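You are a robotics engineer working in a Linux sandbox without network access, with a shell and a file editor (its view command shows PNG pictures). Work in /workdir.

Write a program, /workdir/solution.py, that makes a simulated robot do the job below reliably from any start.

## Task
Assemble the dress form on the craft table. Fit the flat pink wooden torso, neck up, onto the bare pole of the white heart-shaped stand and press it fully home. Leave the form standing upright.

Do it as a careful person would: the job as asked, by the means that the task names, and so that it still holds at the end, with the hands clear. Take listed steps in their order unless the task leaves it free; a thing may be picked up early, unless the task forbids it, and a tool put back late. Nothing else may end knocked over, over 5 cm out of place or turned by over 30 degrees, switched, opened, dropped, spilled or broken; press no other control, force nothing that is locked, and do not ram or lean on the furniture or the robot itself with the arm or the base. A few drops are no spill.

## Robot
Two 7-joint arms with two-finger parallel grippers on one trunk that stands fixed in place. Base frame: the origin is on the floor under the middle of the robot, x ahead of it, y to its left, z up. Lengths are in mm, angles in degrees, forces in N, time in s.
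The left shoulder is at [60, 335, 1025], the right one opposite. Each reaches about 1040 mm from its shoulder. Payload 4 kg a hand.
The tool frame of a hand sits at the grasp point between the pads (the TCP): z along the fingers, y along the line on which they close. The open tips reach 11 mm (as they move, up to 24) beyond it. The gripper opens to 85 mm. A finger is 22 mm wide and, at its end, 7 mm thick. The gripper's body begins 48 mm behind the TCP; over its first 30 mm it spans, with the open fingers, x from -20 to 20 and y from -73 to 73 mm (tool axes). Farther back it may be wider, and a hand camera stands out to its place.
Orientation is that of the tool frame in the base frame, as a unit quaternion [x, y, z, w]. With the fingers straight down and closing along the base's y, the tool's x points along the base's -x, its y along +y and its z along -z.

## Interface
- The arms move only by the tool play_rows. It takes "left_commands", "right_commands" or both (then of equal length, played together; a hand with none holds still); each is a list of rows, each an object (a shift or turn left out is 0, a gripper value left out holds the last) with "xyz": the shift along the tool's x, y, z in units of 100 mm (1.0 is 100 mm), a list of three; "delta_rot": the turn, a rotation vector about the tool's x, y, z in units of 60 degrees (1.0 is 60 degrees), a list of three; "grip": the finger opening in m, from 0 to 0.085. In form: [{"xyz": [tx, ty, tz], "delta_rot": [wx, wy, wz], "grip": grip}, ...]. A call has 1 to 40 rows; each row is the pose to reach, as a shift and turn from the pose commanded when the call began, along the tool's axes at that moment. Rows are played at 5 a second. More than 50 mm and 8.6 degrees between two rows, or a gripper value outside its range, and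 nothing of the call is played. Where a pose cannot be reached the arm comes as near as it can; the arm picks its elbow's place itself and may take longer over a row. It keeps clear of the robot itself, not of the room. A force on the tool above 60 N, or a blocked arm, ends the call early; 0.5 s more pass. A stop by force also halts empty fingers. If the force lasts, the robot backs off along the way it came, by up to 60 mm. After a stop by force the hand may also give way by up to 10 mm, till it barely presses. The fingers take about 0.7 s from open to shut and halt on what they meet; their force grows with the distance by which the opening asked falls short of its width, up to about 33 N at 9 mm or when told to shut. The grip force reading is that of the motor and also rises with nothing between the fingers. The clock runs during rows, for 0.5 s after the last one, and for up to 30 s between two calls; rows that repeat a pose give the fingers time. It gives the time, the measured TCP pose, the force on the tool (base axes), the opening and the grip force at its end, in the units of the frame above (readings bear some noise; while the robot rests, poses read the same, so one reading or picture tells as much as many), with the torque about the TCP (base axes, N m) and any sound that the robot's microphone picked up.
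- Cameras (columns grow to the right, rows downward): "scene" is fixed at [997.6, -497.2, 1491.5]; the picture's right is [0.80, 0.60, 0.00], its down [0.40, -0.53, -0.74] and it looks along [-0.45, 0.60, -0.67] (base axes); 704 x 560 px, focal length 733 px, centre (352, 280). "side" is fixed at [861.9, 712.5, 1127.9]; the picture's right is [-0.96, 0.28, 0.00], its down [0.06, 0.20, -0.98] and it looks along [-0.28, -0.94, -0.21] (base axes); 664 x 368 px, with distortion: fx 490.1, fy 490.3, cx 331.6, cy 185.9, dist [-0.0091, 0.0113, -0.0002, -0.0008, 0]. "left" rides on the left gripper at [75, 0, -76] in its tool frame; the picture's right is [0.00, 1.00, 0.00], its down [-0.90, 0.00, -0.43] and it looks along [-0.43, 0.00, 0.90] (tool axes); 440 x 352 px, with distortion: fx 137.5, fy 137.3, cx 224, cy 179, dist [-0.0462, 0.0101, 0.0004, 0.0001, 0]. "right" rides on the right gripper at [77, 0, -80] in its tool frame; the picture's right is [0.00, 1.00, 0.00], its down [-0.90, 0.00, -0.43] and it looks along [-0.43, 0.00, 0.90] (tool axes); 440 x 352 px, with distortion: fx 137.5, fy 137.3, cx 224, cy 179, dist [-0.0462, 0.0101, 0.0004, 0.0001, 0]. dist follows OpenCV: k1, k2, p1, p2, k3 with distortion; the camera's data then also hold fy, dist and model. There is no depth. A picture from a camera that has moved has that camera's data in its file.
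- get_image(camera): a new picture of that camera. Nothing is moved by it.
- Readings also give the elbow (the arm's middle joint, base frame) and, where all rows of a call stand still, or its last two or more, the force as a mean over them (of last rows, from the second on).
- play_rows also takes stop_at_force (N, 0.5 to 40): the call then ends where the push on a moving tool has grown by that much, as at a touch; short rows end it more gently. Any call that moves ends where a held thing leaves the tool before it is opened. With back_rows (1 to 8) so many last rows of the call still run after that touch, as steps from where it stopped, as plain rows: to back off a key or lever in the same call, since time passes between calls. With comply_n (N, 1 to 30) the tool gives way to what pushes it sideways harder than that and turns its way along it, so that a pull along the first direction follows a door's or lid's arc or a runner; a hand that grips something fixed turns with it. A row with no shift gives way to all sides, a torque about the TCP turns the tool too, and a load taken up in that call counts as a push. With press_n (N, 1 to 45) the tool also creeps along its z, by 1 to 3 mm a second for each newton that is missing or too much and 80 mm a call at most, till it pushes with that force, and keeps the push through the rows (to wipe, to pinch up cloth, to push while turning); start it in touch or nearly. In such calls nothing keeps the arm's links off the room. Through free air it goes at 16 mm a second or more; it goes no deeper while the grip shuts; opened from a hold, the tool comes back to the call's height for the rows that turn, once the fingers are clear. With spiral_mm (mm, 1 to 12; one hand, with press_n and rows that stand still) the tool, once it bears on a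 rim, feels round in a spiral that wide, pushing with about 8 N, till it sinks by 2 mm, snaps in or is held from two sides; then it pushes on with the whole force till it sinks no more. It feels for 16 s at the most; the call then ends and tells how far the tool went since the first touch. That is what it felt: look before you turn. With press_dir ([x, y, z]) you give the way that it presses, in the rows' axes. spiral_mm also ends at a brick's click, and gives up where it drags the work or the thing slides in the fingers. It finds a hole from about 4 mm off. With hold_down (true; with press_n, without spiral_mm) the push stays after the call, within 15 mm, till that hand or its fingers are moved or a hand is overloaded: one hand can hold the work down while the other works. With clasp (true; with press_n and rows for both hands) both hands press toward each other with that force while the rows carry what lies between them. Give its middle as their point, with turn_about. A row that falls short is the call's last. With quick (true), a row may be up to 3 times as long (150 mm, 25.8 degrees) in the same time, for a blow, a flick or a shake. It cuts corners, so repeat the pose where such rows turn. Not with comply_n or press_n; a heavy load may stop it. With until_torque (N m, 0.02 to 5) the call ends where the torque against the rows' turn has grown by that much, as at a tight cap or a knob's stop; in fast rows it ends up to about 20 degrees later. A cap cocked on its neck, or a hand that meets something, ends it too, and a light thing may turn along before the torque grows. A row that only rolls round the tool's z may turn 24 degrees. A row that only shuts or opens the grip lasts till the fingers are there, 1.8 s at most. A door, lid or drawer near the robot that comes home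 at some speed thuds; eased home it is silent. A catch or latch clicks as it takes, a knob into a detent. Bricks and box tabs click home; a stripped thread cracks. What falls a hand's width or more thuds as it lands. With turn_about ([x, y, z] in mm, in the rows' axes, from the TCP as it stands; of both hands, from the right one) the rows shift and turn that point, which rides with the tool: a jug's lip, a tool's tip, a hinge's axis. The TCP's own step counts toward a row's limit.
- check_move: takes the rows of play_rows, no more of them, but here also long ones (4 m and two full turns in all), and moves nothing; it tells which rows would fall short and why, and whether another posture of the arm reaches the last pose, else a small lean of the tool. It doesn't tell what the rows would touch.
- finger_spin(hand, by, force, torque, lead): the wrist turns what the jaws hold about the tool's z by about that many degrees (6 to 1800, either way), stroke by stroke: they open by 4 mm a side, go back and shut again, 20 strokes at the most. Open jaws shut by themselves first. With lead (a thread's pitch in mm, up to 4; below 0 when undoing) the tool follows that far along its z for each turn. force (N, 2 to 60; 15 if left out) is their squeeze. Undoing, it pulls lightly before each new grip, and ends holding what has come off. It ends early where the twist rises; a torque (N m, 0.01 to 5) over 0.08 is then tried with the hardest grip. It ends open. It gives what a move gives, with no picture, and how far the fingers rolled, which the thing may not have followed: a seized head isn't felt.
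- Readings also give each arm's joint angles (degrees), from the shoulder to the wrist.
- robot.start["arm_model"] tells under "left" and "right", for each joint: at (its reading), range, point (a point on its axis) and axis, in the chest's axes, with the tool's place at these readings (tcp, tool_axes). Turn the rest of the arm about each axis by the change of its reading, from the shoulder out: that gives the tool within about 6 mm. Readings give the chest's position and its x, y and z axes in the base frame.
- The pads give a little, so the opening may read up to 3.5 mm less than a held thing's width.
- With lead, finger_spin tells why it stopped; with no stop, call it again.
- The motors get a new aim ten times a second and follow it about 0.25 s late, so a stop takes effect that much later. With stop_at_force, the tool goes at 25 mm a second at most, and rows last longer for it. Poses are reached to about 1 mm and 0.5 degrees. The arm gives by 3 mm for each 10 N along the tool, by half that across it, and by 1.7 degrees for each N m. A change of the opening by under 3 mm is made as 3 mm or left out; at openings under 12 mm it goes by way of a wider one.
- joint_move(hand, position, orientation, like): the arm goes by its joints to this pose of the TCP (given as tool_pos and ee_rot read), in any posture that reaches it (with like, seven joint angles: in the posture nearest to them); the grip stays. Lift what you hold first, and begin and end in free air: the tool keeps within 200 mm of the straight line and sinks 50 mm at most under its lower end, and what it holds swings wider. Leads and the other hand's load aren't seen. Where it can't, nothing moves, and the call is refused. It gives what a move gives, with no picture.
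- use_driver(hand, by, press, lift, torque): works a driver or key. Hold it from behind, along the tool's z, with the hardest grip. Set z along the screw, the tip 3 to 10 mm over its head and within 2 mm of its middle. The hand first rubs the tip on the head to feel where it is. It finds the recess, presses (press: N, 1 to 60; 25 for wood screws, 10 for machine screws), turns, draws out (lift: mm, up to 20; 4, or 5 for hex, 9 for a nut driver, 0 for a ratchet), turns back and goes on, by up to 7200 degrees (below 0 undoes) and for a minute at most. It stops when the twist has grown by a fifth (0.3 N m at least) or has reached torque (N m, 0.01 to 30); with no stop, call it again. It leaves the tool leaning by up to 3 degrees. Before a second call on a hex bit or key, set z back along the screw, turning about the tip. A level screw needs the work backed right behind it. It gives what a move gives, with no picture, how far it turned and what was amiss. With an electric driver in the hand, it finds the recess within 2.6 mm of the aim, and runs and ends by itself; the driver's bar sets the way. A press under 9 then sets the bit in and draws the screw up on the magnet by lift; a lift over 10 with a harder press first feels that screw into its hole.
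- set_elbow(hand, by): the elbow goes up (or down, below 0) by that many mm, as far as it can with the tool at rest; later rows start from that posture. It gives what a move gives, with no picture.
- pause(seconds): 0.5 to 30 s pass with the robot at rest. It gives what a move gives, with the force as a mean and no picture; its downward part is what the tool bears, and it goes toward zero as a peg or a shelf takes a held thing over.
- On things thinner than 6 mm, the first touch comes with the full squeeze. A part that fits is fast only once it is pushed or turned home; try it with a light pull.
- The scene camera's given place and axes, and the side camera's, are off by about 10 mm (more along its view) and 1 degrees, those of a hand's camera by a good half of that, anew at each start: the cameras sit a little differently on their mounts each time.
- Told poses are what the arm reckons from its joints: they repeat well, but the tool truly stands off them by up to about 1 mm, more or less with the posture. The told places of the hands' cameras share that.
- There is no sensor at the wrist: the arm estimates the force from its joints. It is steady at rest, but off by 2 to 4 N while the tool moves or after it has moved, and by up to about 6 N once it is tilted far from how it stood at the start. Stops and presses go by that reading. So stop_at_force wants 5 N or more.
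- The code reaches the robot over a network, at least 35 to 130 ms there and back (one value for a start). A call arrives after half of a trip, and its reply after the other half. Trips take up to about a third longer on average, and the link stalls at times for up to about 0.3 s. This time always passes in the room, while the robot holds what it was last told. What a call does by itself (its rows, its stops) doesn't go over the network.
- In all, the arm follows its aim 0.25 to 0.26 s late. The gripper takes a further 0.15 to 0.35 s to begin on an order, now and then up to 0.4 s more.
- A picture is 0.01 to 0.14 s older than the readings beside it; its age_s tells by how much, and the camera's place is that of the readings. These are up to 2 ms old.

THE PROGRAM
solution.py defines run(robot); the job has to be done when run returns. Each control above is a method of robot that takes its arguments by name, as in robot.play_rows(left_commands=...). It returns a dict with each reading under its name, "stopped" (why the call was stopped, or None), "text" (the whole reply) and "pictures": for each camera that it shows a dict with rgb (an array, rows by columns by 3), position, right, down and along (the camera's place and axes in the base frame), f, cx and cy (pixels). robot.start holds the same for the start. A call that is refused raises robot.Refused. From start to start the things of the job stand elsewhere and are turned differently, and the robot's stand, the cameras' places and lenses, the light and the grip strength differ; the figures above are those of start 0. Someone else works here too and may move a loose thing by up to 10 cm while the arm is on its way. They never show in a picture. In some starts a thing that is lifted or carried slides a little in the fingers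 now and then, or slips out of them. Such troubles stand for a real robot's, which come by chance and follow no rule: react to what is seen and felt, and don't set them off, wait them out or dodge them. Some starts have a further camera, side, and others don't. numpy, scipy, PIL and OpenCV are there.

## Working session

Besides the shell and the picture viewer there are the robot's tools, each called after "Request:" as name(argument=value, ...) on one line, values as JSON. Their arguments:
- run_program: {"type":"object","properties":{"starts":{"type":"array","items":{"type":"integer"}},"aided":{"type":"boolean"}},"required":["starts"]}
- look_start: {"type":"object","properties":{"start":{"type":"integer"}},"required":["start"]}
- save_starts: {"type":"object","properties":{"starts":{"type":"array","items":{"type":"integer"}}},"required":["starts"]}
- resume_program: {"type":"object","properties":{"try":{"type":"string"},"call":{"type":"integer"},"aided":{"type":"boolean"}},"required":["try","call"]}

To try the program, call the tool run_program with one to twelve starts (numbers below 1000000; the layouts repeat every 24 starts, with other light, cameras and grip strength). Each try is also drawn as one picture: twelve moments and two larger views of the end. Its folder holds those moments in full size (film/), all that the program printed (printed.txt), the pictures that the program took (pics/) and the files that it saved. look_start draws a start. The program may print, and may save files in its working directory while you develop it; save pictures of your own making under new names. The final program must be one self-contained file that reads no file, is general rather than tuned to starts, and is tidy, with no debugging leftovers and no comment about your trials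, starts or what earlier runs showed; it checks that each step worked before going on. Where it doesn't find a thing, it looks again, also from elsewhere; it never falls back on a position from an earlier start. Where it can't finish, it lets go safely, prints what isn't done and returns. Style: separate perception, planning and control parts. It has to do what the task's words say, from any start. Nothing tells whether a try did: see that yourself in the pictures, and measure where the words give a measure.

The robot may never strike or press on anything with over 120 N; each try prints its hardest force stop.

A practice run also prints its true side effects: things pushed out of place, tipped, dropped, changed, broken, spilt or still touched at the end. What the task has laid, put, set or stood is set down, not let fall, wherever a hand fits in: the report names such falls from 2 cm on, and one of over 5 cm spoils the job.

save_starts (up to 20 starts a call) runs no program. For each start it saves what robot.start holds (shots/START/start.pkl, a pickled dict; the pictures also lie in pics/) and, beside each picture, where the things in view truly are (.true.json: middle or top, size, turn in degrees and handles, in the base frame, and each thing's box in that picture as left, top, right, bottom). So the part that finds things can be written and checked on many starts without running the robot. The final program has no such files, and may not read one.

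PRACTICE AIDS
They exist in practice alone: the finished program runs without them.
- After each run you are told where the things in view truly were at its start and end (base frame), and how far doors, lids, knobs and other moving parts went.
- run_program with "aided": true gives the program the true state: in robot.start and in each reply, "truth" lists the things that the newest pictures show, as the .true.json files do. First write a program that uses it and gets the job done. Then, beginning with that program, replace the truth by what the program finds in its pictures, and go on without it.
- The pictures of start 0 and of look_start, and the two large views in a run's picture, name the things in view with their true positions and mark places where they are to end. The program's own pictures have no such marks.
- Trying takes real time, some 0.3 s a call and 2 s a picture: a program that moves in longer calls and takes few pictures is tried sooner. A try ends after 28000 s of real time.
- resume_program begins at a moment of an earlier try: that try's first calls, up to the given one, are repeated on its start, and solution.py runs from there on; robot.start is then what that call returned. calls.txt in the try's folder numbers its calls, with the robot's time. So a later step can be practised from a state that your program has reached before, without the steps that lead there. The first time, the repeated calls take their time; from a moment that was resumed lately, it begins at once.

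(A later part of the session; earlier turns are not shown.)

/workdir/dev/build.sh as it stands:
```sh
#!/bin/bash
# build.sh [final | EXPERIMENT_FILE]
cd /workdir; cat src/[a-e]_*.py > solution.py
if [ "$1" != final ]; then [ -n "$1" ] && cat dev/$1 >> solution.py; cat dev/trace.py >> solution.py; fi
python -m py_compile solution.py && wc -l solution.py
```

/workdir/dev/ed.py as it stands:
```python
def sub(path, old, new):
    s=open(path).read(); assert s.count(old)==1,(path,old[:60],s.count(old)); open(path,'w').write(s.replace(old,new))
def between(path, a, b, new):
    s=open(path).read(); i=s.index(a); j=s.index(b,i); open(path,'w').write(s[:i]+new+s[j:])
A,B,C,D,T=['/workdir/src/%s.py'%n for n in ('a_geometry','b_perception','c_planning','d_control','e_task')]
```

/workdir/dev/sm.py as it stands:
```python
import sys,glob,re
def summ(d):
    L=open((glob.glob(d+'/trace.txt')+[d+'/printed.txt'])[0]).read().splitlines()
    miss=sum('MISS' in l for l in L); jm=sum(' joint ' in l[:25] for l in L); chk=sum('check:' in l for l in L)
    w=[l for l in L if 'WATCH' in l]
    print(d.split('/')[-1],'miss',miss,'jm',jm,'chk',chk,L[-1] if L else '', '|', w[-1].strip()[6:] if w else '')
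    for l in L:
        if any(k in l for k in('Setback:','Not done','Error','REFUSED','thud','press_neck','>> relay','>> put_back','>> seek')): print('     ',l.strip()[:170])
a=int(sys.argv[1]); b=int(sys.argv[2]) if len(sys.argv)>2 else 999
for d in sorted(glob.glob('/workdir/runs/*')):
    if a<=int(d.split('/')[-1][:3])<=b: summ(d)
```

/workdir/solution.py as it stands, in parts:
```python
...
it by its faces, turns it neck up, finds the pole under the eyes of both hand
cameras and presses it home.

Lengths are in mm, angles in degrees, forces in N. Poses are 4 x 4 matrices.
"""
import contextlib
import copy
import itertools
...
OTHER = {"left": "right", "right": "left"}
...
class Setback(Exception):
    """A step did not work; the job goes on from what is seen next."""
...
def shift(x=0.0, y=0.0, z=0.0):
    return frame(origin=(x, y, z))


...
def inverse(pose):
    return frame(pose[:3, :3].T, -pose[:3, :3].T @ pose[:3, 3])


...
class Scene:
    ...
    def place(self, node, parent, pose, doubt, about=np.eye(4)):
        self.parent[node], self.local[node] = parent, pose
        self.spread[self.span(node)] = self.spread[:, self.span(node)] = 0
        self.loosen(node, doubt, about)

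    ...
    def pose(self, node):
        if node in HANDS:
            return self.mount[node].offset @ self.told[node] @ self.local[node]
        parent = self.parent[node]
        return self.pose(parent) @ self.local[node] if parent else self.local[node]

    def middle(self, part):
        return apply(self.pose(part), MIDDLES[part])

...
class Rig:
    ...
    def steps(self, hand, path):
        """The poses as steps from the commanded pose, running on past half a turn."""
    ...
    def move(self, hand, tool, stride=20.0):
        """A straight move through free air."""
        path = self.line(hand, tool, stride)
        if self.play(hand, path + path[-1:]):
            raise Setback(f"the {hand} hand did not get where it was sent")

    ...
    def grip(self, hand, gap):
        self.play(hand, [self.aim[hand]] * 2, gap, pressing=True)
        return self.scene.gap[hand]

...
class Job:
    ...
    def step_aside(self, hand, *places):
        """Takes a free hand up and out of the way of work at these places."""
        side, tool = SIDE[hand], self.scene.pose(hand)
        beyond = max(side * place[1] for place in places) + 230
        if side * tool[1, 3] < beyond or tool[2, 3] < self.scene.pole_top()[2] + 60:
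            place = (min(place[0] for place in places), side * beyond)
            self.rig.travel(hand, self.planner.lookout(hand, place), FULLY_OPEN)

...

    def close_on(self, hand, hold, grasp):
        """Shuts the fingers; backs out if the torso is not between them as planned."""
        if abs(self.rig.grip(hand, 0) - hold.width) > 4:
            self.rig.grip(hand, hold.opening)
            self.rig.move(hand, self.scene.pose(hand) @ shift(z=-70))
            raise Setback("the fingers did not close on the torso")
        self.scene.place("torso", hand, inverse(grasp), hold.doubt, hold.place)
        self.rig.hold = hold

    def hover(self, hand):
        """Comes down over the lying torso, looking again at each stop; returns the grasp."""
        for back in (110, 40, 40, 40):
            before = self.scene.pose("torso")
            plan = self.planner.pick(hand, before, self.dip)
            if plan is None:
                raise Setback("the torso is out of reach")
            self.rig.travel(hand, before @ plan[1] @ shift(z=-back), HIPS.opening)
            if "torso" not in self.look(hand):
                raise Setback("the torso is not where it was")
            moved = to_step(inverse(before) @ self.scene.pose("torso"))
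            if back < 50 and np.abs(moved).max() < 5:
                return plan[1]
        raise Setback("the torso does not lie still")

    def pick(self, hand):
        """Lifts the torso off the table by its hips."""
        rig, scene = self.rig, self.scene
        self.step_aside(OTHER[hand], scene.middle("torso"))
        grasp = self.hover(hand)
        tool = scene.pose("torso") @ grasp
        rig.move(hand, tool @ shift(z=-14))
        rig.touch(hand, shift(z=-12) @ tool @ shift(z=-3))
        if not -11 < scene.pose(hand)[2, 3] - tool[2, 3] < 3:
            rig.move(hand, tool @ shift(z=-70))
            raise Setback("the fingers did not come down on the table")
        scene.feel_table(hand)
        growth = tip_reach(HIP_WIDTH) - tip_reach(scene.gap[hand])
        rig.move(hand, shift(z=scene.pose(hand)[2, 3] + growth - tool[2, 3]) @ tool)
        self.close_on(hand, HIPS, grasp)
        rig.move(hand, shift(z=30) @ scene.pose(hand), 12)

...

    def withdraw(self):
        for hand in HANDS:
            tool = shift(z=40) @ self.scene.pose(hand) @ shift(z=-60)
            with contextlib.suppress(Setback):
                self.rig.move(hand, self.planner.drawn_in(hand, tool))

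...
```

Request:
run_program(starts=[60,61,62,63,64,65,66,67,68,69,70,71])

```text
start 60: the program ran to its end; ended at 219 s after 189 calls; force stops 0; side effects: none; picture: runs/029_start60/film.png
truly, at the start (base frame, mm): heart-shaped stand middle [883.0, -84.0, 812.0], turned -84.0 degrees
truly, at the end (base frame, mm): heart-shaped stand middle [882.0, -85.0, 812.0], turned -84.0 degrees; pink torso middle [884.0, -85.0, 909.0], turned -143.0 degrees; white paper rose middle [1006.0, -81.0, 772.0], turned 135.0 degrees; white paper rose middle [1005.0, -128.0, 772.0], turned -127.0 degrees; green rose tray middle [1030.0, -105.0, 767.0], turned -90.0 degrees; white paper rose middle [1055.0, -80.0, 772.0], turned -171.0 degrees; white paper rose middle [1054.0, -129.0, 772.0], turned -9.0 degrees; small craft tongs middle [1082.0, -180.0, 766.0], turned 0.0 degrees; pink paper rose middle [1130.0, -80.0, 772.0], turned 18.0 degrees; pink paper rose middle [1130.0, -130.0, 772.0], turned -136.0 degrees; pink rose tray middle [1155.0, -105.0, 767.0], turned -90.0 degrees; pink paper rose middle [1179.0, -81.0, 772.0], turned -88.0 degrees; pearl-trimmed dress form middle [1183.0, 161.0, 872.0], turned -102.0 degrees; glue gun switch middle [1144.0, -280.0, 859.0], slid to -0.0 (shut 0.0, open 7.0); glue gun middle [1102.0, -280.0, 809.0], turned -180.0 degrees; silicone mat middle [1095.0, -280.0, 761.0], turned -90.0 degrees
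truly, parts that move: glue gun trigger turns from 0 (shut) to 20 (open) degrees: -0 at the start, -0 to -0 on the way, -0 at the end; glue gun switch slides from 0 (shut) to 7 (open) mm: -0 at the start, -0 to -0 on the way, -0 at the end
Setback: the torso slipped out of the fingers
Setback: the torso slipped out of the fingers
Setback: the torso slipped out of the fingers
The dress form is assembled. misses 6

start 61: the program ran to its end; ended at 100 s after 78 calls; force stops 0; side effects: none; picture: runs/029_start61/film.png
truly, at the start (base frame, mm): heart-shaped stand middle [782.0, 27.0, 812.0], turned -98.0 degrees
truly, at the end (base frame, mm): heart-shaped stand middle [822.0, 68.0, 812.0], turned -104.0 degrees; pink torso middle [824.0, 67.0, 909.0], turned -132.0 degrees; white paper rose middle [956.0, -81.0, 772.0], turned 135.0 degrees; white paper rose middle [955.0, -129.0, 772.0], turned -127.0 degrees; green rose tray middle [980.0, -105.0, 767.0], turned -90.0 degrees; white paper rose middle [1005.0, -80.0, 772.0], turned -171.0 degrees; white paper rose middle [1004.0, -129.0, 772.0], turned -9.0 degrees; pearl-trimmed dress form middle [1133.0, 161.0, 872.0], turned -102.0 degrees; small craft tongs middle [1032.0, -180.0, 766.0], turned 0.0 degrees; peach-rose dress form middle [1111.0, 249.0, 779.0], turned -83.0 degrees; pink paper rose middle [1080.0, -80.0, 772.0], turned 18.0 degrees; pink paper rose middle [1080.0, -130.0, 772.0], turned -136.0 degrees; kraft paper sheet middle [1146.0, 240.0, 761.0], its own corners [[936.0, 477.0, 760.0], [935.0, -12.0, 760.0], [1356.0, -12.0, 760.0], [1357.0, 476.0, 760.0]], 100% lying open
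truly, parts that move: glue gun trigger turns from 0 (shut) to 20 (open) degrees: -0 at the start, -0 to -0 on the way, -0 at the end
Setback: the stand is not where it was
The dress form is assembled. misses 1

start 62: the program ran to its end; ended at 110 s after 86 calls; force stops 0; side effects: none; picture: runs/029_start62/film.png
truly, at the start (base frame, mm): heart-shaped stand middle [839.0, -320.0, 812.0], turned 81.0 degrees
truly, at the end (base frame, mm): heart-shaped stand middle [838.0, -320.0, 812.0], turned 81.0 degrees; pink torso middle [836.0, -320.0, 909.0], turned -149.0 degrees; white paper rose middle [1055.0, -129.0, 772.0], turned -127.0 degrees; white paper rose middle [1056.0, -81.0, 772.0], turned 135.0 degrees; green rose tray middle [1080.0, -105.0, 767.0], turned -90.0 degrees; white paper rose middle [1104.0, -129.0, 772.0], turned -9.0 degrees; small craft tongs middle [1132.0, -180.0, 766.0], turned 0.0 degrees; white paper rose middle [1105.0, -81.0, 772.0], turned -171.0 degrees; silicone mat middle [1145.0, -280.0, 761.0], turned -90.0 degrees; glue gun middle [1152.0, -280.0, 809.0], turned 180.0 degrees; glue gun switch middle [1194.0, -280.0, 859.0], slid to -0.0 (shut 0.0, open 7.0); pink paper rose middle [1180.0, -130.0, 772.0], turned -136.0 degrees
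truly, parts that move: glue stick in the gun slides from 0 (shut) to 52 (open) mm: 0 at the start, 0 to 0 on the way, 0 at the end; glue gun switch slides from 0 (shut) to 7 (open) mm: -0 at the start, -0 to -0 on the way, -0 at the end
The dress form is assembled. misses 4

start 63: the program ran to its end; ended at 107 s after 87 calls; force stops 0; side effects: none; picture: runs/029_start63/film.png
truly, at the start (base frame, mm): heart-shaped stand middle [955.0, -233.0, 812.0], turned 53.0 degrees
truly, at the end (base frame, mm): heart-shaped stand middle [958.0, -160.0, 812.0], turned 53.0 degrees; pink torso middle [956.0, -159.0, 909.0], turned -140.0 degrees; white paper rose middle [1056.0, -81.0, 772.0], turned 135.0 degrees; white paper rose middle [1055.0, -129.0, 772.0], turned -127.0 degrees; green rose tray middle [1080.0, -105.0, 767.0], turned -90.0 degrees; white paper rose middle [1105.0, -81.0, 772.0], turned -171.0 degrees; white paper rose middle [1104.0, -129.0, 772.0], turned -9.0 degrees; small craft tongs middle [1132.0, -180.0, 766.0], turned 0.0 degrees; pink paper rose middle [1180.0, -80.0, 772.0], turned 18.0 degrees; pink paper rose middle [1180.0, -130.0, 772.0], turned -136.0 degrees; glue gun middle [1152.0, -280.0, 809.0], turned 180.0 degrees; pink rose tray middle [1205.0, -105.0, 767.0], turned -90.0 degrees; glue gun trigger middle [1172.0, -280.0, 795.0], turned to -0.0 degrees (shut 0.0, open 20.0); silicone mat middle [1145.0, -280.0, 761.0], turned -90.0 degrees; pink paper rose middle [1229.0, -81.0, 772.0], turned -88.0 degrees; glue stick in the gun middle [1230.0, -280.0, 851.0], slid to 0.0 (shut 0.0, open 52.0)
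truly, parts that move: glue stick in the gun slides from 0 (shut) to 52 (open) mm: 0 at the start, 0 to 0 on the way, 0 at the end; glue gun trigger turns from 0 (shut) to 20 (open) degrees: -0 at the start, -0 to -0 on the way, -0 at the end; glue gun switch slides from 0 (shut) to 7 (open) mm: -0 at the start, -0 to -0 on the way, -0 at the end
Setback: the stand is not where it was
The dress form is assembled. misses 2

start 64: the program ran to its end; ended at 147 s after 112 calls; force stops 0; side effects: none; picture: runs/029_start64/film.png
truly, at the start (base frame, mm): heart-shaped stand middle [775.0, -100.0, 812.0], turned -117.0 degrees
truly, at the end (base frame, mm): heart-shaped stand middle [774.0, -100.0, 812.0], turned -118.0 degrees; pink torso middle [776.0, -101.0, 909.0], turned 38.0 degrees; white paper rose middle [1006.0, -31.0, 772.0], turned 135.0 degrees; white paper rose middle [1005.0, -79.0, 772.0], turned -127.0 degrees; green rose tray middle [1030.0, -55.0, 767.0], turned -90.0 degrees; white paper rose middle [1055.0, -31.0, 772.0], turned -171.0 degrees; white paper rose middle [1054.0, -79.0, 772.0], turned -9.0 degrees; small craft tongs middle [1082.0, -130.0, 766.0], turned 0.0 degrees; pink paper rose middle [1130.0, -30.0, 772.0], turned 18.0 degrees; pink paper rose middle [1130.0, -80.0, 772.0], turned -136.0 degrees
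truly, parts that move: glue gun trigger turns from 0 (shut) to 20 (open) degrees: -0 at the start, -0 to -0 on the way, -0 at the end; glue stick in the gun slides from 0 (shut) to 52 (open) mm: 0 at the start, 0 to 0 on the way, 0 at the end
Setback: the torso slipped out of the fingers
The dress form is assembled. misses 2

start 65: the program ran to its end; ended at 86 s after 62 calls; force stops 0; side effects: none; picture: runs/029_start65/film.png
truly, at the start (base frame, mm): heart-shaped stand middle [873.0, 6.0, 812.0], turned 103.0 degrees; pink torso middle [723.0, 130.0, 766.0], turned -90.0 degrees
truly, at the end (base frame, mm): heart-shaped stand middle [873.0, 5.0, 812.0], turned 104.0 degrees; pink torso middle [871.0, 4.0, 909.0], turned -138.0 degrees; white paper rose middle [956.0, -81.0, 772.0], turned 135.0 degrees; white paper rose middle [1005.0, -80.0, 772.0], turned -171.0 degrees; white paper rose middle [955.0, -128.0, 772.0], turned -127.0 degrees; green rose tray middle [980.0, -105.0, 767.0], turned -90.0 degrees; white paper rose middle [1004.0, -129.0, 772.0], turned -9.0 degrees; pearl-trimmed dress form middle [1133.0, 161.0, 872.0], turned -102.0 degrees; pink paper rose middle [1080.0, -80.0, 772.0], turned 18.0 degrees; small craft tongs middle [1032.0, -180.0, 766.0], turned 0.0 degrees; peach-rose dress form middle [1111.0, 249.0, 779.0], turned -83.0 degrees; pink paper rose middle [1080.0, -130.0, 772.0], turned -136.0 degrees; pink rose tray middle [1105.0, -105.0, 767.0], turned -90.0 degrees; pink paper rose middle [1129.0, -81.0, 772.0], turned -88.0 degrees; kraft paper sheet middle [1146.0, 240.0, 761.0], its own corners [[935.0, 477.0, 760.0], [935.0, -12.0, 760.0], [1356.0, -11.0, 760.0], [1357.0, 476.0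, 760.0]], 100% lying open; glue gun switch middle [1094.0, -280.0, 859.0], slid to -0.0 (shut 0.0, open 7.0)
truly, parts that move: glue gun switch slides from 0 (shut) to 7 (open) mm: -0 at the start, -0 to -0 on the way, -0 at the end; glue gun trigger turns from 0 (shut) to 20 (open) degrees: -0 at the start, -0 to -0 on the way, -0 at the end
The dress form is assembled. misses 0

start 66: the program ran to its end; ended at 91 s after 68 calls; force stops 0; side effects: none; picture: runs/029_start66/film.png
truly, at the start (base frame, mm): heart-shaped stand middle [766.0, -76.0, 812.0], turned 69.0 degrees; pink torso middle [773.0, 130.0, 766.0], turned -90.0 degrees
truly, at the end (base frame, mm): heart-shaped stand middle [765.0, -77.0, 812.0], turned 69.0 degrees; pink torso middle [763.0, -76.0, 909.0], turned -140.0 degrees; white paper rose middle [1006.0, -81.0, 772.0], turned 135.0 degrees; white paper rose middle [1005.0, -128.0, 772.0], turned -127.0 degrees; green rose tray middle [1030.0, -105.0, 767.0], turned -90.0 degrees; white paper rose middle [1055.0, -80.0, 772.0], turned -171.0 degrees; white paper rose middle [1054.0, -129.0, 772.0], turned -9.0 degrees; small craft tongs middle [1082.0, -180.0, 766.0], turned 0.0 degrees
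truly, parts that move: glue gun trigger turns from 0 (shut) to 20 (open) degrees: -0 at the start, -0 to -0 on the way, -0 at the end; glue gun switch slides from 0 (shut) to 7 (open) mm: -0 at the start, -0 to -0 on the way, -0 at the end
The dress form is assembled. misses 1

start 67: the program ran to its end; ended at 91 s after 63 calls; force stops 0; side effects: none; picture: runs/029_start67/film.png
truly, at the start (base frame, mm): heart-shaped stand middle [953.0, -230.0, 812.0], turned -86.0 degrees
truly, at the end (base frame, mm): heart-shaped stand middle [952.0, -232.0, 812.0], turned -86.0 degrees; pink torso middle [954.0, -231.0, 909.0], turned -143.0 degrees; white paper rose middle [1005.0, -79.0, 772.0], turned -127.0 degrees; white paper rose middle [1006.0, -31.0, 772.0], turned 135.0 degrees; green rose tray middle [1030.0, -55.0, 767.0], turned -90.0 degrees; white paper rose middle [1054.0, -79.0, 772.0], turned -9.0 degrees; white paper rose middle [1055.0, -31.0, 772.0], turned -171.0 degrees; small craft tongs middle [1082.0, -130.0, 766.0], turned 0.0 degrees; pink paper rose middle [1130.0, -80.0, 772.0], turned -136.0 degrees; glue gun middle [1102.0, -230.0, 809.0], turned 180.0 degrees; glue gun switch middle [1144.0, -230.0, 859.0], slid to -0.0 (shut 0.0, open 7.0); pink paper rose middle [1130.0, -30.0, 772.0], turned 18.0 degrees; silicone mat middle [1095.0, -230.0, 761.0], turned -90.0 degrees; glue gun trigger middle [1122.0, -230.0, 795.0], turned to -0.0 degrees (shut 0.0, open 20.0); pink rose tray middle [1155.0, -55.0, 767.0], turned -90.0 degrees; glue stick in the gun middle [1180.0, -230.0, 851.0], slid to 0.0 (shut 0.0, open 52.0)
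truly, parts that move: glue gun switch slides from 0 (shut) to 7 (open) mm: -0 at the start, -0 to -0 on the way, -0 at the end; glue gun trigger turns from 0 (shut) to 20 (open) degrees: -0 at the start, -0 to -0 on the way, -0 at the end; glue stick in the gun slides from 0 (shut) to 52 (open) mm: 0 at the start, 0 to 0 on the way, 0 at the end; heat tool switch slides from 0 (shut) to 7 (open) mm: 0 at the start, 0 to 0 on the way, 0 at the end
The dress form is assembled. misses 0

start 68: the program ran to its end; ended at 207 s after 153 calls; force stops 0; side effects: none; picture: runs/029_start68/film.png
truly, at the start (base frame, mm): heart-shaped stand middle [909.0, -190.0, 812.0], turned -166.0 degrees; pink torso middle [773.0, 130.0, 766.0], turned -90.0 degrees
truly, at the end (base frame, mm): heart-shaped stand middle [907.0, -188.0, 812.0], turned -166.0 degrees; pink torso middle [907.0, -190.0, 909.0], turned -42.0 degrees; white paper rose middle [1008.0, -129.0, 772.0], turned -129.0 degrees; small craft tongs middle [1082.0, -180.0, 766.0], turned 0.0 degrees; white paper rose middle [1010.0, -81.0, 772.0], turned 133.0 degrees; white paper rose middle [1057.0, -131.0, 772.0], turned -11.0 degrees; silicone mat middle [1095.0, -280.0, 761.0], turned -90.0 degrees; green rose tray middle [1035.0, -106.0, 767.0], turned -93.0 degrees; glue gun middle [1102.0, -280.0, 809.0], turned 180.0 degrees; glue gun trigger middle [1122.0, -280.0, 795.0], turned to -0.0 degrees (shut 0.0, open 20.0); glue gun switch middle [1144.0, -280.0, 859.0], slid to -0.0 (shut 0.0, open 7.0); white paper rose middle [1058.0, -82.0, 772.0], turned -172.0 degrees; glue stick in the gun middle [1180.0, -280.0, 851.0], slid to 0.0 (shut 0.0, open 52.0); pink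 paper rose middle [1130.0, -130.0, 772.0], turned -136.0 degrees; heat tool middle [1132.0, -415.0, 785.0], turned 180.0 degrees; heat tool switch middle [1160.0, -415.0, 812.0], slid to 0.0 (shut 0.0, open 7.0)
truly, parts that move: glue gun trigger turns from 0 (shut) to 20 (open) degrees: -0 at the start, -0 to -0 on the way, -0 at the end; glue stick in the gun slides from 0 (shut) to 52 (open) mm: 0 at the start, 0 to 0 on the way, 0 at the end; glue gun switch slides from 0 (shut) to 7 (open) mm: -0 at the start, -0 to -0 on the way, -0 at the end; heat tool switch slides from 0 (shut) to 7 (open) mm: 0 at the start, 0 to 0 on the way, 0 at the end
Setback: the torso slipped out of the fingers
Setback: the torso slipped out of the fingers
The dress form is assembled. misses 1

start 69: the program ran to its end; ended at 91 s after 67 calls; force stops 0; side effects: none; picture: runs/029_start69/film.png
truly, at the start (base frame, mm): heart-shaped stand middle [908.0, 56.0, 812.0], turned -12.0 degrees
truly, at the end (base frame, mm): heart-shaped stand middle [906.0, 55.0, 812.0], turned -12.0 degrees; pink torso middle [907.0, 57.0, 909.0], turned -135.0 degrees; white paper rose middle [1006.0, -81.0, 772.0], turned 135.0 degrees; white paper rose middle [1005.0, -129.0, 772.0], turned -127.0 degrees; white paper rose middle [1055.0, -81.0, 772.0], turned -171.0 degrees; green rose tray middle [1030.0, -105.0, 767.0], turned -90.0 degrees; pearl-trimmed dress form middle [1183.0, 161.0, 872.0], turned -102.0 degrees; white paper rose middle [1054.0, -129.0, 772.0], turned -9.0 degrees; peach-rose dress form middle [1161.0, 249.0, 779.0], turned -83.0 degrees; pink paper rose middle [1130.0, -80.0, 772.0], turned 18.0 degrees; small craft tongs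 middle [1082.0, -180.0, 766.0], turned 0.0 degrees; kraft paper sheet middle [1196.0, 240.0, 761.0], its own corners [[986.0, 477.0, 760.0], [985.0, -12.0, 760.0], [1406.0, -12.0, 760.0], [1407.0, 476.0, 760.0]], 100% lying open; pink paper rose middle [1130.0, -130.0, 772.0], turned -136.0 degrees; pink rose tray middle [1155.0, -105.0, 767.0], turned -90.0 degrees; pink paper rose middle [1179.0, -81.0, 772.0], turned -88.0 degrees; glue gun middle [1102.0, -280.0, 809.0], turned 180.0 degrees
truly, parts that move: glue gun trigger turns from 0 (shut) to 20 (open) degrees: -0 at the start, -0 to -0 on the way, -0 at the end
The dress form is assembled. misses 1

start 70: the program ran to its end; ended at 90 s after 68 calls; force stops 0; side effects: none; picture: runs/029_start70/film.png
truly, at the start (base frame, mm): heart-shaped stand middle [773.0, -220.0, 812.0], turned 90.0 degrees; pink torso middle [773.0, 130.0, 766.0], turned -90.0 degrees
truly, at the end (base frame, mm): heart-shaped stand middle [772.0, -221.0, 812.0], turned 91.0 degrees; pink torso middle [770.0, -221.0, 909.0], turned -151.0 degrees; white paper rose middle [1005.0, -129.0, 772.0], turned -127.0 degrees; white paper rose middle [1006.0, -81.0, 772.0], turned 135.0 degrees; green rose tray middle [1030.0, -105.0, 767.0], turned -90.0 degrees; white paper rose middle [1054.0, -129.0, 772.0], turned -9.0 degrees; white paper rose middle [1055.0, -81.0, 772.0], turned -171.0 degrees; small craft tongs middle [1082.0, -180.0, 766.0], turned 0.0 degrees; silicone mat middle [1095.0, -280.0, 761.0], turned -90.0 degrees; pink paper rose middle [1130.0, -130.0, 772.0], turned -136.0 degrees; pink paper rose middle [1130.0, -80.0, 772.0], turned 18.0 degrees; glue gun middle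 [1102.0, -280.0, 809.0], turned 180.0 degrees; glue gun trigger middle [1122.0, -280.0, 795.0], turned to -0.0 degrees (shut 0.0, open 20.0)
truly, parts that move: glue gun trigger turns from 0 (shut) to 20 (open) degrees: -0 at the start, -0 to -0 on the way, -0 at the end; glue stick in the gun slides from 0 (shut) to 52 (open) mm: 0 at the start, 0 to 0 on the way, 0 at the end; glue gun switch slides from 0 (shut) to 7 (open) mm: -0 at the start, -0 to -0 on the way, -0 at the end
The dress form is assembled. misses 1

start 71: the program ran to its end; ended at 126 s after 109 calls; force stops 0; side effects: none; picture: runs/029_start71/film.png
truly, at the start (base frame, mm): heart-shaped stand middle [798.0, 10.0, 812.0], turned -98.0 degrees
truly, at the end (base frame, mm): heart-shaped stand middle [759.0, -71.0, 812.0], turned -109.0 degrees; pink torso middle [761.0, -71.0, 909.0], turned -140.0 degrees; white paper rose middle [1006.0, -31.0, 772.0], turned 135.0 degrees; white paper rose middle [1005.0, -79.0, 772.0], turned -127.0 degrees; green rose tray middle [1030.0, -55.0, 767.0], turned -90.0 degrees; white paper rose middle [1055.0, -31.0, 772.0], turned -171.0 degrees; white paper rose middle [1054.0, -79.0, 772.0], turned -9.0 degrees; small craft tongs middle [1082.0, -130.0, 766.0], turned 0.0 degrees
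truly, parts that move: glue gun trigger turns from 0 (shut) to 20 (open) degrees: -0 at the start, -0 to -0 on the way, -0 at the end; glue gun switch slides from 0 (shut) to 7 (open) mm: -0 at the start, -0 to -0 on the way, -0 at the end
Setback: the torso slipped out of the fingers
Setback: the stand is not where it was
The dress form is assembled. misses 4
```

```bash
cd /workdir; python dev/sm.py 29 | cut -c1-170 | sed 's/ q \[[^]]*\]//'; sed -n '/^Setback: the torso/,$p' runs/029_start68/trace.txt | grep -E "^   #|^>>|^Setb|torso (0\.[7-9]|1\.)" | sed 's/ q \[[^]]*\]//' | cut -c1-140 | head -70
```

```text
029_start60 miss 6 jm 0 chk 0 END t 219.1 calls 189 | off [-0.02 -0.05 -9.03] in torso xz [-0.04  0.04] grasp [-1.18 81.74] dip 33.6
      Setback: the torso slipped out of the fingers
      #54 t71.5 play_ right x19 [819.4, 16.1, 964.2] F [-1.1, 3.0, -0.7] gap 0.0 24.7 thud stopped in row 10 (right hand): the held th
      Setback: the torso slipped out of the fingers
      Setback: the torso slipped out of the fingers
029_start61 miss 1 jm 0 chk 0 END t 99.7 calls 78 | off [ 0.24 -0.52 -9.08] in torso xz [-0.2  0.5] grasp [-4.38 75.16] dip 24.7
      Setback: the stand is not where it was
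029_start62 miss 4 jm 0 chk 0 END t 109.8 calls 86 | off [ 0.35  0.35 -8.72] in torso xz [ 0.46 -0.13] grasp [ 0.62 81.41] dip 30.6
029_start63 miss 2 jm 0 chk 0 END t 106.6 calls 87 | off [ 0.04 -0.39 -9.19] in torso xz [-0.19  0.31] grasp [-0.86 79.49] dip 26.7
      Setback: the stand is not where it was
029_start64 miss 2 jm 0 chk 0 END t 146.7 calls 112 | off [-0.13  0.1  -9.26] in torso xz [ 0.   -0.12] grasp [-5.17 76.66] dip 27.9
      #37 t56.0 play_ right x19 [762.9, -17.0, 963.4] F [-0.3, -4.0, -0.9] gap 0.0 22.5 thud stopped in row 13 (right hand): the held 
      Setback: the torso slipped out of the fingers
029_start65 miss 0 jm 0 chk 0 END t 85.7 calls 62 | off [ 0.25 -0.28 -9.95] in torso xz [0.06 0.38] grasp [-3.12 73.42] dip 25.0
029_start66 miss 1 jm 0 chk 0 END t 90.7 calls 68 | off [-0.23  0.26 -9.11] in torso xz [-0.   -0.34] grasp [-3.65 73.93] dip 25.9
029_start67 miss 0 jm 0 chk 0 END t 91.0 calls 63 | off [ 0.48 -0.03 -9.1 ] in torso xz [0.39 0.33] grasp [-4.27 74.88] dip 25.1
029_start68 miss 1 jm 0 chk 0 END t 207.2 calls 153 | off [-0.12  0.1  -8.47] in torso xz [-0.16  0.02] grasp [-4.76 75.63] dip 15.9
      #37 t56.5 play_ right x19 [873.0, -123.2, 962.0] F [-0.5, -0.5, 0.5] gap 0.0 23.4 thud stopped in row 15 (right hand): the held th
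      Setback: the torso slipped out of the fingers
      Setback: the torso slipped out of the fingers
029_start69 miss 1 jm 0 chk 0 END t 90.9 calls 67 | off [-0.32  0.14 -9.27] in torso xz [-0.16 -0.28] grasp [-2.86 76.51] dip 30.1
029_start70 miss 1 jm 0 chk 0 END t 89.6 calls 68 | off [ 0.62 -0.15 -9.13] in torso xz [0.5  0.42] grasp [-0.75 81.18] dip 30.4
029_start71 miss 4 jm 0 chk 0 END t 125.7 calls 109 | off [-0.29  0.51 -8.71] in torso xz [ 0.13 -0.6 ] grasp [-4.96 73.3 ] dip 24.4
      Setback: the torso slipped out of the fingers
      Setback: the stand is not where it was
Setback: the torso slipped out of the fingers
>> fetch [] t56.5
>> survey [] t56.5
   #39 t58.6 play_ left x7 [622.7, 188.4, 948.3] F [0.6, 0.4, 0.2] gap 85.3 0.0  
      fit 14 #40 left torso 0.94 [956.55 -24.07 765.76] yaw -17.9 moved [-0.   -0.33 -0.02 -0.01 -0.    0.07] table table 759.8
   #42 t62.8 play_ right x12 [725.6, -177.7, 1030.0] F [-0.3, 0.3, -1.3] gap 84.7 0.0  
      fit 29 #43 right torso 0.94 [956.82 -25.89 765.8 ] yaw -16.9 moved [ 1.2  -0.07  0.02 -0.    0.01  1.09] table table 759.8
>> slide_nearer [] t62.8
>> step_aside ['left'] t62.8
   #45 t66.0 play_ left x3 [605.7, 242.1, 948.6] F [-0.5, -0.9, 1.7] gap 85.3 0.0  
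   #47 t70.4 play_ right x18 [831.4, -95.2, 983.6] F [-0.4, -0.7, 0.7] gap 84.7 0.0  
   #48 t73.4 play_ right x12 [892.7, -46.4, 955.9] F [-1.4, -1.1, 0.0] gap 84.7 0.1  
      fit 31 #49 right torso 0.99 [960.42 -25.91 765.7 ] yaw -17.9 moved [ 2.51  1.03 -0.08 -0.03  0.   -0.96] table table 759.7
   #50 t75.5 play_ right x2 [892.8, -46.5, 956.7] F [-1.0, -0.5, -0.3] gap 0.0 24.2  
   #52 t77.4 play_ right x6 [946.1, -30.4, 819.2] F [-0.7, -0.3, 0.7] gap 0.0 25.4  
   #53 t81.0 play_ right x15 [947.0, -30.0, 793.9] F [-2.3, -1.7, 5.9] gap 0.0 20.8  
   #54 t86.2 play_ right x23 [779.0, -4.3, 793.6] F [3.8, -1.8, 8.7] gap 0.0 20.8  
   #55 t87.8 play_ right x5 [773.8, -4.6, 828.3] F [-0.3, -0.8, -0.9] gap 0.0 25.0  
   #57 t90.0 play_ right x8 [609.0, -37.1, 950.1] F [-0.5, -1.2, -1.1] gap 84.7 0.1  
      fit 33 #58 right torso 0.98 [793.25  -2.16 765.75] yaw -20.0 moved [-1.39 -0.17  0.02  0.    0.   -2.04] table table 759.7
>> fetch [] t90.0
>> survey [] t90.0
   #60 t92.4 play_ left x3 [622.7, 187.3, 948.0] F [-1.6, 0.6, -0.1] gap 85.3 0.0  
      fit 35 #61 left torso 1.00 [792.67  -1.12 765.59] yaw -19.9 moved [-0.71  0.77 -0.13 -0.02  0.02  0.19] table table 759.6
   #63 t94.4 play_ right x6 [621.8, -189.9, 949.2] F [0.0, -0.5, 0.0] gap 84.7 0.1  
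      fit 37 #64 right torso 0.98 [792.82  -1.16 765.5 ] yaw -19.9 moved [ 0.29 -0.03 -0.1  -0.01 -0.   -0.02] table table 759.6
>> pick ['right'] t94.4
>> step_aside ['left'] t94.4
   #66 t96.1 play_ left x3 [614.4, 241.5, 947.8] F [-0.6, -0.6, 0.8] gap 85.3 0.2  
   #68 t100.8 play_ right x19 [761.0, -78.1, 890.6] F [-0.8, 0.0, 1.6] gap 64.1 0.1  
   #69 t101.8 play_ right x2 [764.4, -75.9, 888.3] F [-0.6, -0.6, 1.0] gap 64.1 0.0  
      fit 39 #70 right torso 0.96 [792.84  -1.35 765.4 ] yaw -19.9 moved [ 0.05  0.01 -0.02 -0.04  0.   -0.06] table table 759.5
   #72 t103.2 play_ right x3 [772.6, -52.7, 821.7] F [-0.5, 0.2, 0.6] gap 64.1 0.2  
      fit 41 #73 right torso 0.94 [792.82  -1.43 765.37] yaw -19.9 moved [ 0.02 -0.07  0.01 -0.04 -0.    0.01] table table 759.5
   #74 t104.6 play_ right x3 [776.1, -45.0, 799.2] F [-1.0, 0.8, 1.4] gap 64.1 0.0  
   #75 t107.6 play_ right x11 [777.3, -41.8, 780.8] F [-2.6, 0.9, 2.5] gap 64.1 0.1  stopped in row 11 (right hand): the force on the tool c
   #76 t108.6 play_ right x2 [777.1, -40.9, 784.2] F [-1.2, 0.4, 1.0] gap 64.1 0.0  
   #77 t110.5 play_ right x2 [777.4, -41.0, 784.5] F [-0.9, 1.0, 1.1] gap 47.6 31.3  
   #78 t112.1 play_ right x5 [777.4, -41.7, 814.6] F [-0.1, 0.8, -0.2] gap 47.6 30.7  
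>> pass_over [] t112.1
>> step_aside ['left'] t112.1
   #80 t114.5 play_ right x7 [772.2, -49.1, 871.3] F [-0.3, 0.7, -0.2] gap 47.6 31.5  
      fit 43 #81 right torso 0.72 [804.39 -18.78 852.17] yaw -44.6 moved [ 0.08  1.57  0.61 -0.11  0.55  0.17] right table 759.5
   #83 t118.2 play_ left x19 [725.9, 120.2, 920.8] F [2.4, 0.3, -0.3] gap 48.4 0.1  stopped in row 15 (right hand): the held thing left the 
Setback: the torso slipped out of the fingers
>> fetch [] t118.2
>> survey [] t118.2
   #85 t122.5 play_ left x18 [726.7, 175.7, 1029.0] F [-0.9, -1.4, 1.2] gap 85.3 0.1  
      fit 45 #86 left torso 1.00 [794.54 -20.05 765.52] yaw -44.6 moved [-0.6  -0.62  0.02 -0.01  0.   -2.57] table table 759.5
   #88 t125.7 play_ right x8 [725.5, -177.3, 1029.5] F [-0.2, -0.4, 1.0] gap 85.3 0.0  
      fit 47 #89 right torso 0.99 [795.92 -21.86 765.45] yaw -44.3 moved [ 2.59 -0.27 -0.1   0.01  0.    0.32] table table 759.5
>> pick ['right'] t125.7
>> step_aside ['left'] t125.7
   #91 t127.2 play_ left x2 [722.9, 213.9, 1028.4] F [-1.0, -1.5, 0.7] gap 85.3 0.1  
   #93 t129.7 play_ right x9 [746.8, -71.4, 890.4] F [-1.2, 0.1, 1.6] gap 64.4 0.0  
      fit 49 #94 right torso 0.98 [795.88 -22.58 765.36] yaw -44.4 moved [ 0.44 -0.5  -0.07 -0.01  0.01 -0.08] table table 759.4
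   #96 t131.2 play_ right x3 [759.4, -57.9, 823.2] F [-0.8, 0.7, 0.1] gap 64.4 0.1  
      fit 51 #97 right torso 0.99 [795.93 -22.85 765.31] yaw -44.4 moved [ 0.16 -0.18 -0.01 -0.03  0.01 -0.07] table table 759.4
   #98 t132.5 play_ right x3 [763.4, -54.0, 797.6] F [-1.4, 0.3, 0.8] gap 64.4 0.1  
   #99 t135.6 play_ right x11 [765.9, -52.8, 780.2] F [-1.5, 0.5, 1.1] gap 64.4 0.0  stopped in row 11 (right hand): the force on the tool c
   #100 t136.5 play_ right x2 [767.0, -50.9, 783.5] F [-0.6, 0.1, 1.2] gap 64.4 0.1  
   #101 t138.6 play_ right x2 [766.5, -51.0, 783.9] F [-0.4, 0.5, 1.0] gap 47.6 31.0  
   #102 t140.2 play_ right x5 [766.6, -50.8, 813.6] F [-1.3, 1.4, -1.5] gap 47.6 30.4  
>> pass_over [] t140.2
>> step_aside ['left'] t140.2
   #104 t142.2 play_ right x5 [753.2, -88.0, 870.6] F [-0.8, 0.2, -1.2] gap 47.6 31.1  
      fit 53 #105 right torso 0.79 [783.48 -59.63 851.41] yaw -45.1 moved [-0.06  0.17  0.19 -0.04  0.45 -0.13] right table 759.5
   #107 t146.2 play_ left x16 [743.0, 40.2, 910.5] F [3.0, -0.3, 2.0] gap 48.4 0.1  
      fit 54 #108 left torso 0.80 [783.61 -59.62 851.81] yaw -45.1 moved [ 0.07  0.37  0.23  0.09  0.01 -0.02] right table 759.7
   #110 t147.7 play_ left x3 [748.3, 32.3, 851.7] F [1.2, 0.0, 0.9] gap 48.4 0.0  
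```

View /workdir/runs/029_start68/film.png

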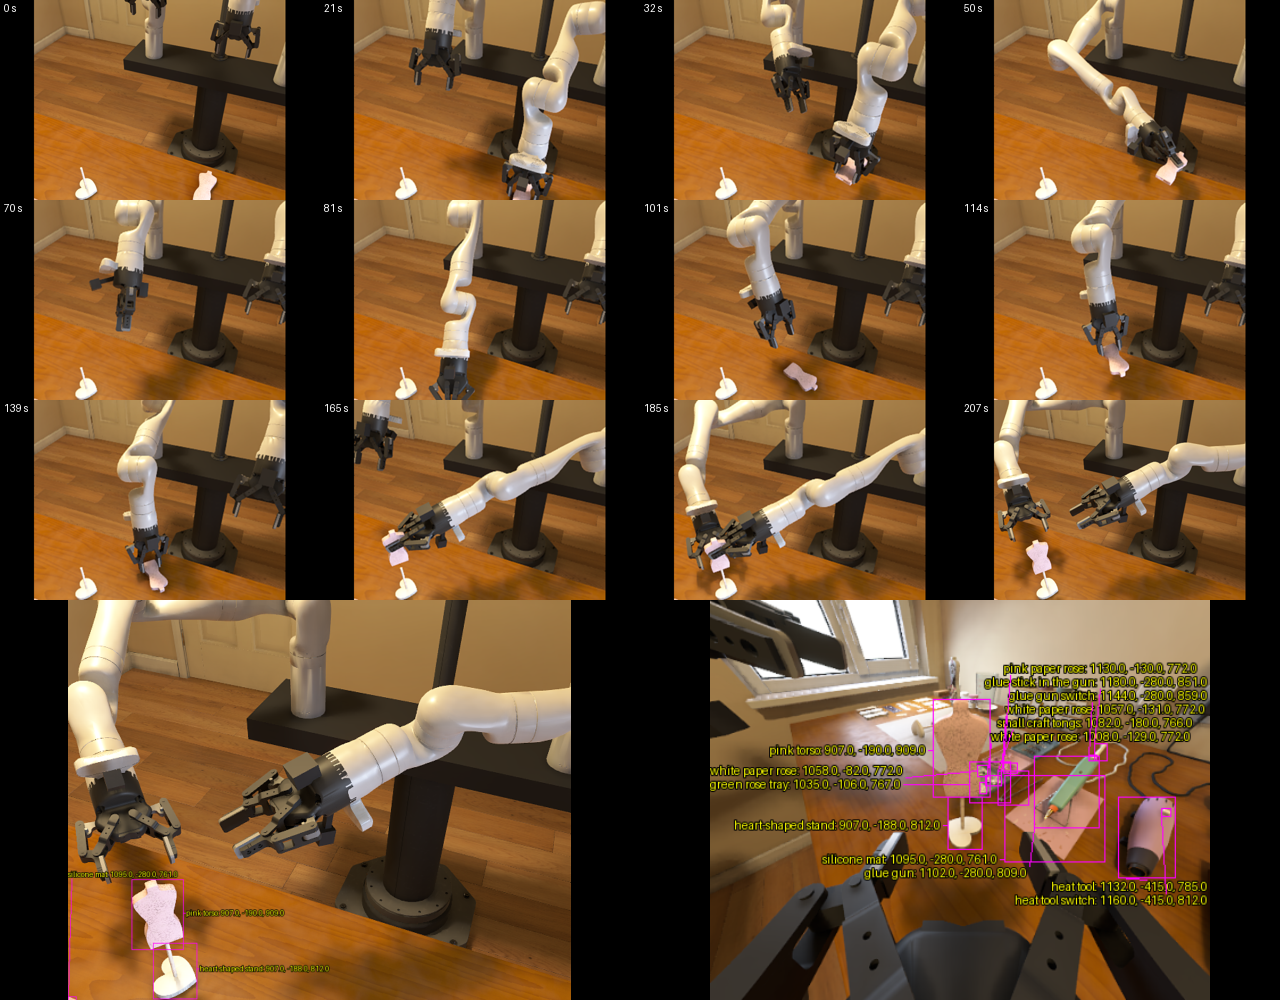

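```bash
cd /workdir; for d in runs/02[345]_*; do echo $d $(sed -n '/EXPERIMENT drop/,$p' $d/trace.txt | grep -m1 "EXPERIMENT" | cut -c20-45) $(sed -n '/EXPERIMENT drop/,$p' $d/trace.txt | sed -n '/>> survey/,$p' | grep -m2 "truth") $(grep -E "^(Not done|The dress)" $d/trace.txt | cut -c1-8); done
```

```text
runs/023_start0 drop (-20, 50, 0) /workdi The dres
runs/023_start1 drop (0, 0, 0) /workdir/r truth heart [845.0, -83.0, 812.0] 58.0 0 truth pink [830.0, 246.0, 766.0] -100.0 90 The dres
runs/023_start13 drop (-20, 50, 0) /workdi The dres
runs/023_start14 drop (0, 25, 0) /workdir/ The dres
runs/023_start18 drop (-20, 50, 0) /workdi truth heart [766.0, -76.0, 812.0] 69.0 0 truth heart [766.0, -76.0, 812.0] 69.0 0 Not done
runs/023_start2 drop (0, 25, 0) /workdir/ truth heart [821.0, -244.0, 812.0] -95.0 0 truth pink [908.0, -217.0, 766.0] -78.0 90 Not done
runs/023_start6 drop (0, 0, -18) /workdir truth heart [804.0, -36.0, 812.0] 92.0 0 truth pink [867.0, -29.0, 771.0] -40.0 92 Not done
runs/023_start9 drop (0, 0, 0) /workdir/r truth heart [866.0, -303.0, 812.0] 157.0 0 truth pink [797.0, -108.0, 766.0] -110.0 90 The dres
runs/024_start1 drop (0, 0, 0) truth heart [845.0, -84.0, 812.0] 59.0 0 truth pink [827.0, -264.0, 766.0] -150.0 90 The dres
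runs/024_start15 drop (0, 45, 0) truth heart [955.0, -233.0, 812.0] 53.0 0 truth pink [1033.0, -117.0, 792.0] -59.0 90 Not done
runs/024_start2 The dres
runs/024_start20 drop (0, 45, 0) truth heart [913.0, -202.0, 812.0] -166.0 0 truth pink [908.0, -147.0, 772.0] -147.0 86 Not done
runs/024_start21 drop (0, 45, 0) truth heart [908.0, 56.0, 812.0] -12.0 0 truth pink [892.0, 111.0, 817.0] -122.0 0 Not done
runs/024_start6 The dres
runs/025_start11 drop (10, 60, 0) truth heart [833.0, -75.0, 812.0] 27.0 0 truth pink [773.0, 28.0, 766.0] -167.0 90 The dres
runs/025_start12 drop (10, 60, 0) truth heart [883.0, -84.0, 812.0] -84.0 0 truth pink [811.0, 16.0, 766.0] -130.0 90 The dres
runs/025_start17 drop (10, 60, 0) Not done
runs/025_start2 drop (0, 25, 0) truth heart [822.0, -245.0, 812.0] -95.0 0 truth pink [791.0, -215.0, 772.0] -15.0 87 The dres
runs/025_start20 drop (0, 45, 0) truth heart [909.0, -190.0, 812.0] -166.0 0 truth pink [845.0, -106.0, 766.0] -122.0 90 The dres
runs/025_start6 drop (0, 0, -18) truth heart [862.0, -106.0, 812.0] 93.0 0 truth pink [914.0, -86.0, 790.0] 36.0 95 Not done
```

```bash
cd /workdir/dev; cp -r ../src ../src_v4; python - <<'EOF'
from ed import *
between(T,'    def close_on(','    def hover(','''    def close_on(self, hand, hold, grasp):
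        """Shuts the fingers; backs out if the torso is not between them as planned."""
        rig = self.rig
        former, rig.hold = rig.hold, None       # the other hand may lose it to this one
        if abs(rig.grip(hand, 0) - hold.width) > 4:
            rig.hold = former
            rig.grip(hand, hold.opening)
            rig.move(hand, self.scene.pose(hand) @ shift(z=-70))
            raise Setback("the fingers did not close on the torso")
        self.scene.place("torso", hand, inverse(grasp), hold.doubt, hold.place)
        rig.hold = hold

''')
sub(A,'''cameras and presses it home.

''','''cameras and presses it home.

Scene (perception) keeps the poses that the pictures show, Planner (planning)
chooses grasps and ways, Rig (control) moves the arms, and Job runs the steps.

''')
sub(T,'''    def withdraw(self):
''','''    def withdraw(self):
        """Takes both hands back and up."""
''')
sub(T,'''self.step_aside(OTHER[hand], scene.middle("torso"))
        grasp = self.hover(hand)''','''self.step_aside(OTHER[hand], scene.middle("torso"))
        grasp = self.hover(hand)''')
EOF
./build.sh final; cd ..; sed -n '/^class Planner/,/def strain/p;/def inward/,/def viewpoints/p' solution.py; sed -n '/    def fetch/,/# Fitting it/p' solution.py; awk 'length>100' solution.py; grep -nE "open\(|pickle|truth|import os|print\(" solution.py
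```

```text
1431 solution.py
class Planner:
    """Chooses grasps, places and ways that are within reach and clear of everything."""

    def __init__(self, start, scene):
        self.scene, self.shoulder, self.roll_sign = scene, {}, {}
        self.inland = None      # an x at which the torso is known to lie safely on the table
        chest = frame(np.transpose(start["chest axes"]), start["chest position"])
        for hand in HANDS:
            model = start["arm_model"][hand]
            shoulder, elbow, wrist = np.array(model["point"])[[1, 3, 5]]
            self.shoulder[hand] = apply(chest, shoulder)
            self.roll_sign[hand] = np.sign(np.dot(model["axis"][6], model["tool_axes"][2]))
        self.upper_arm, self.forearm, self.hand_length = np.linalg.norm(
            np.diff([shoulder, elbow, wrist, model["tcp"]], axis=0), axis=1)
        self.arm_length = self.upper_arm + self.forearm

    def wrist(self, tool):
        return tool[:3, 3] - self.hand_length * tool[:3, 2]

    def strain(self, hand, tool):
    def inward(self, hand, place):
        """The level direction from this place toward the hand's shoulder."""
        return unit((self.shoulder[hand] - place) * [1, 1, 0])

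    def routes(self, hand, start, goal, roll_joint, stride, twist):
        """Clear ways to the goal as lists of poses, the simplest first."""
        gap = self.scene.gap[hand]
        ends = [(pose[:3, 3], self.clearance(hand, pose, gap)) for pose in (start, goal)]

        def passable(pose):
            needed = [0.6 * room + 0.08 * np.linalg.norm(pose[:3, 3] - end) for end, room in ends]
            return (self.strain(hand, pose) < np.inf
                    and self.clearance(hand, pose, gap) >= min(20, *needed))

        roll = glide(start, goal)[3]
        wound = abs(roll_joint + self.roll_sign[hand] * roll) > 170 and abs(roll) > 100
        detours = [(0, 0), (60, 0), (60, 60), (140, 60), (140, 160), (40, 200)]
        for long_way, retreat, (rise, back) in itertools.product(
                (wound, not wound), (0, 90), detours):
            first, last = start @ shift(z=-retreat), goal @ shift(z=-retreat)
            level = max(first[2, 3], last[2, 3]) + rise
            a, b = (shift(*back * self.inward(hand, pose[:3, 3]))
                    @ shift(z=level - pose[2, 3] if rise else 0) @ pose for pose in (first, last))
            stops = [start, first, a, b, last, goal]
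            path = [pose for p, q in zip(stops, stops[1:]) if p is a or not np.allclose(p, q)
                    for pose in leg(p, q, stride, twist, long_way and p is a)]
            if all(map(passable, path[:-1])):
                yield path

    def drawn_in(self, hand, tool):
        """The pose, shifted toward the shoulder until the arm has some reach to spare."""
        step = shift(*10 * self.inward(hand, self.wrist(tool)))
        for _ in range(50):
            if np.linalg.norm(self.wrist(tool) - self.shoulder[hand]) > self.arm_length - 25:
                tool = step @ tool
        return tool

    def lookout(self, hand, place, height=300):
        """A pose from which the hand's camera, kept on its present side, sees this place."""
        heading = bearing(np.subtract(place, self.shoulder[hand][:2])) / 2
        camera_above = self.scene.pose(hand)[:3, 0] @ [1, 0, 1] > 0.8
        tool = pointing(heading, 45) if camera_above else pointing(heading, 60, 180)
        ground = shift(*place) @ self.scene.pose("table") @ turn(z=heading)
        eye = apply(ground, [-0.6 * height, 0, height])
        return self.drawn_in(hand, self.eye_at(hand, tool, eye))

    def eye_at(self, hand, tool, eye):
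        """The tool's pose, shifted so that its camera is at this place."""
        return shift(*eye - (tool @ self.scene.mount[hand].pose)[:3, 3]) @ tool

    def pick(self, hand, torso, dip):
        """The best (cost, grasp) by the hips of the torso lying at this pose, or None.

        To leave room for the other hand, it leans no more toward the neck than that will.
        """
        options = []
        for lean in range(-25, dip + 1, 5):
            tool = torso @ hip_grasp(lean)
            way = [tool @ shift(z=-back) for back in (0, 30, 60)]
            room = min(self.clearance(hand, pose, HIPS.opening, False, False) for pose in way)
            strain = max(self.strain(hand, pose) for pose in way)
            if room > 3 and strain < np.inf:
                options.append((strain + (lean / 18) ** 2 + 8 / room, hip_grasp(lean)))
        return cheapest(options)

    def viewpoints(self, viewer, holder_heading):
    def fetch(self):
        """Finds both parts and picks the torso up, or slides it to where that can be done."""
        scene, planner = self.scene, self.planner
        self.survey()
        if scene.parent["torso"] == "stand":
            return
        planner.inland = planner.inland or scene.middle("torso")[0]
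        partners = planner.partners()
        if not partners:
            raise Setback("the stand is out of reach")
        plan = planner.roles(scene.pose("torso"), partners)
        if plan is None:
            self.slide_nearer(partners)
        else:
            _, giver, self.dip = plan
            self.pick(giver)

    def pass_over(self):
        """The free hand takes the torso by its faces, then the other lets go."""
        rig, scene, giver = self.rig, self.scene, self.rig.holder()
        taker = OTHER[giver]
        meeting, grasp = self.planner.meeting(giver, self.dip)
        self.step_aside(taker, meeting[:3, 3], scene.middle("torso"))
        rig.travel(giver, meeting @ scene.grasp())
        scene.loosen("torso", HIPS.doubt, HIPS.place)
        if "torso" not in self.look(giver):
            raise Setback("the torso has turned in the fingers")
        rig.travel(taker, shift(z=60) @ meeting @ grasp @ shift(z=-100), FACES.opening)
        self.look(taker, ["torso"])
        rig.travel(taker, scene.pose("torso") @ grasp @ shift(z=-90))
        rig.move(taker, scene.pose("torso") @ grasp, 12)
        self.close_on(taker, FACES, grasp)
        rig.grip(giver, FULLY_OPEN)
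        rig.move(giver, scene.pose(giver) @ shift(z=-70))
        self.look(giver)

    # Fitting it
1409:                print("Setback:", setback)
1430:    print("The dress form is assembled." if done else
```

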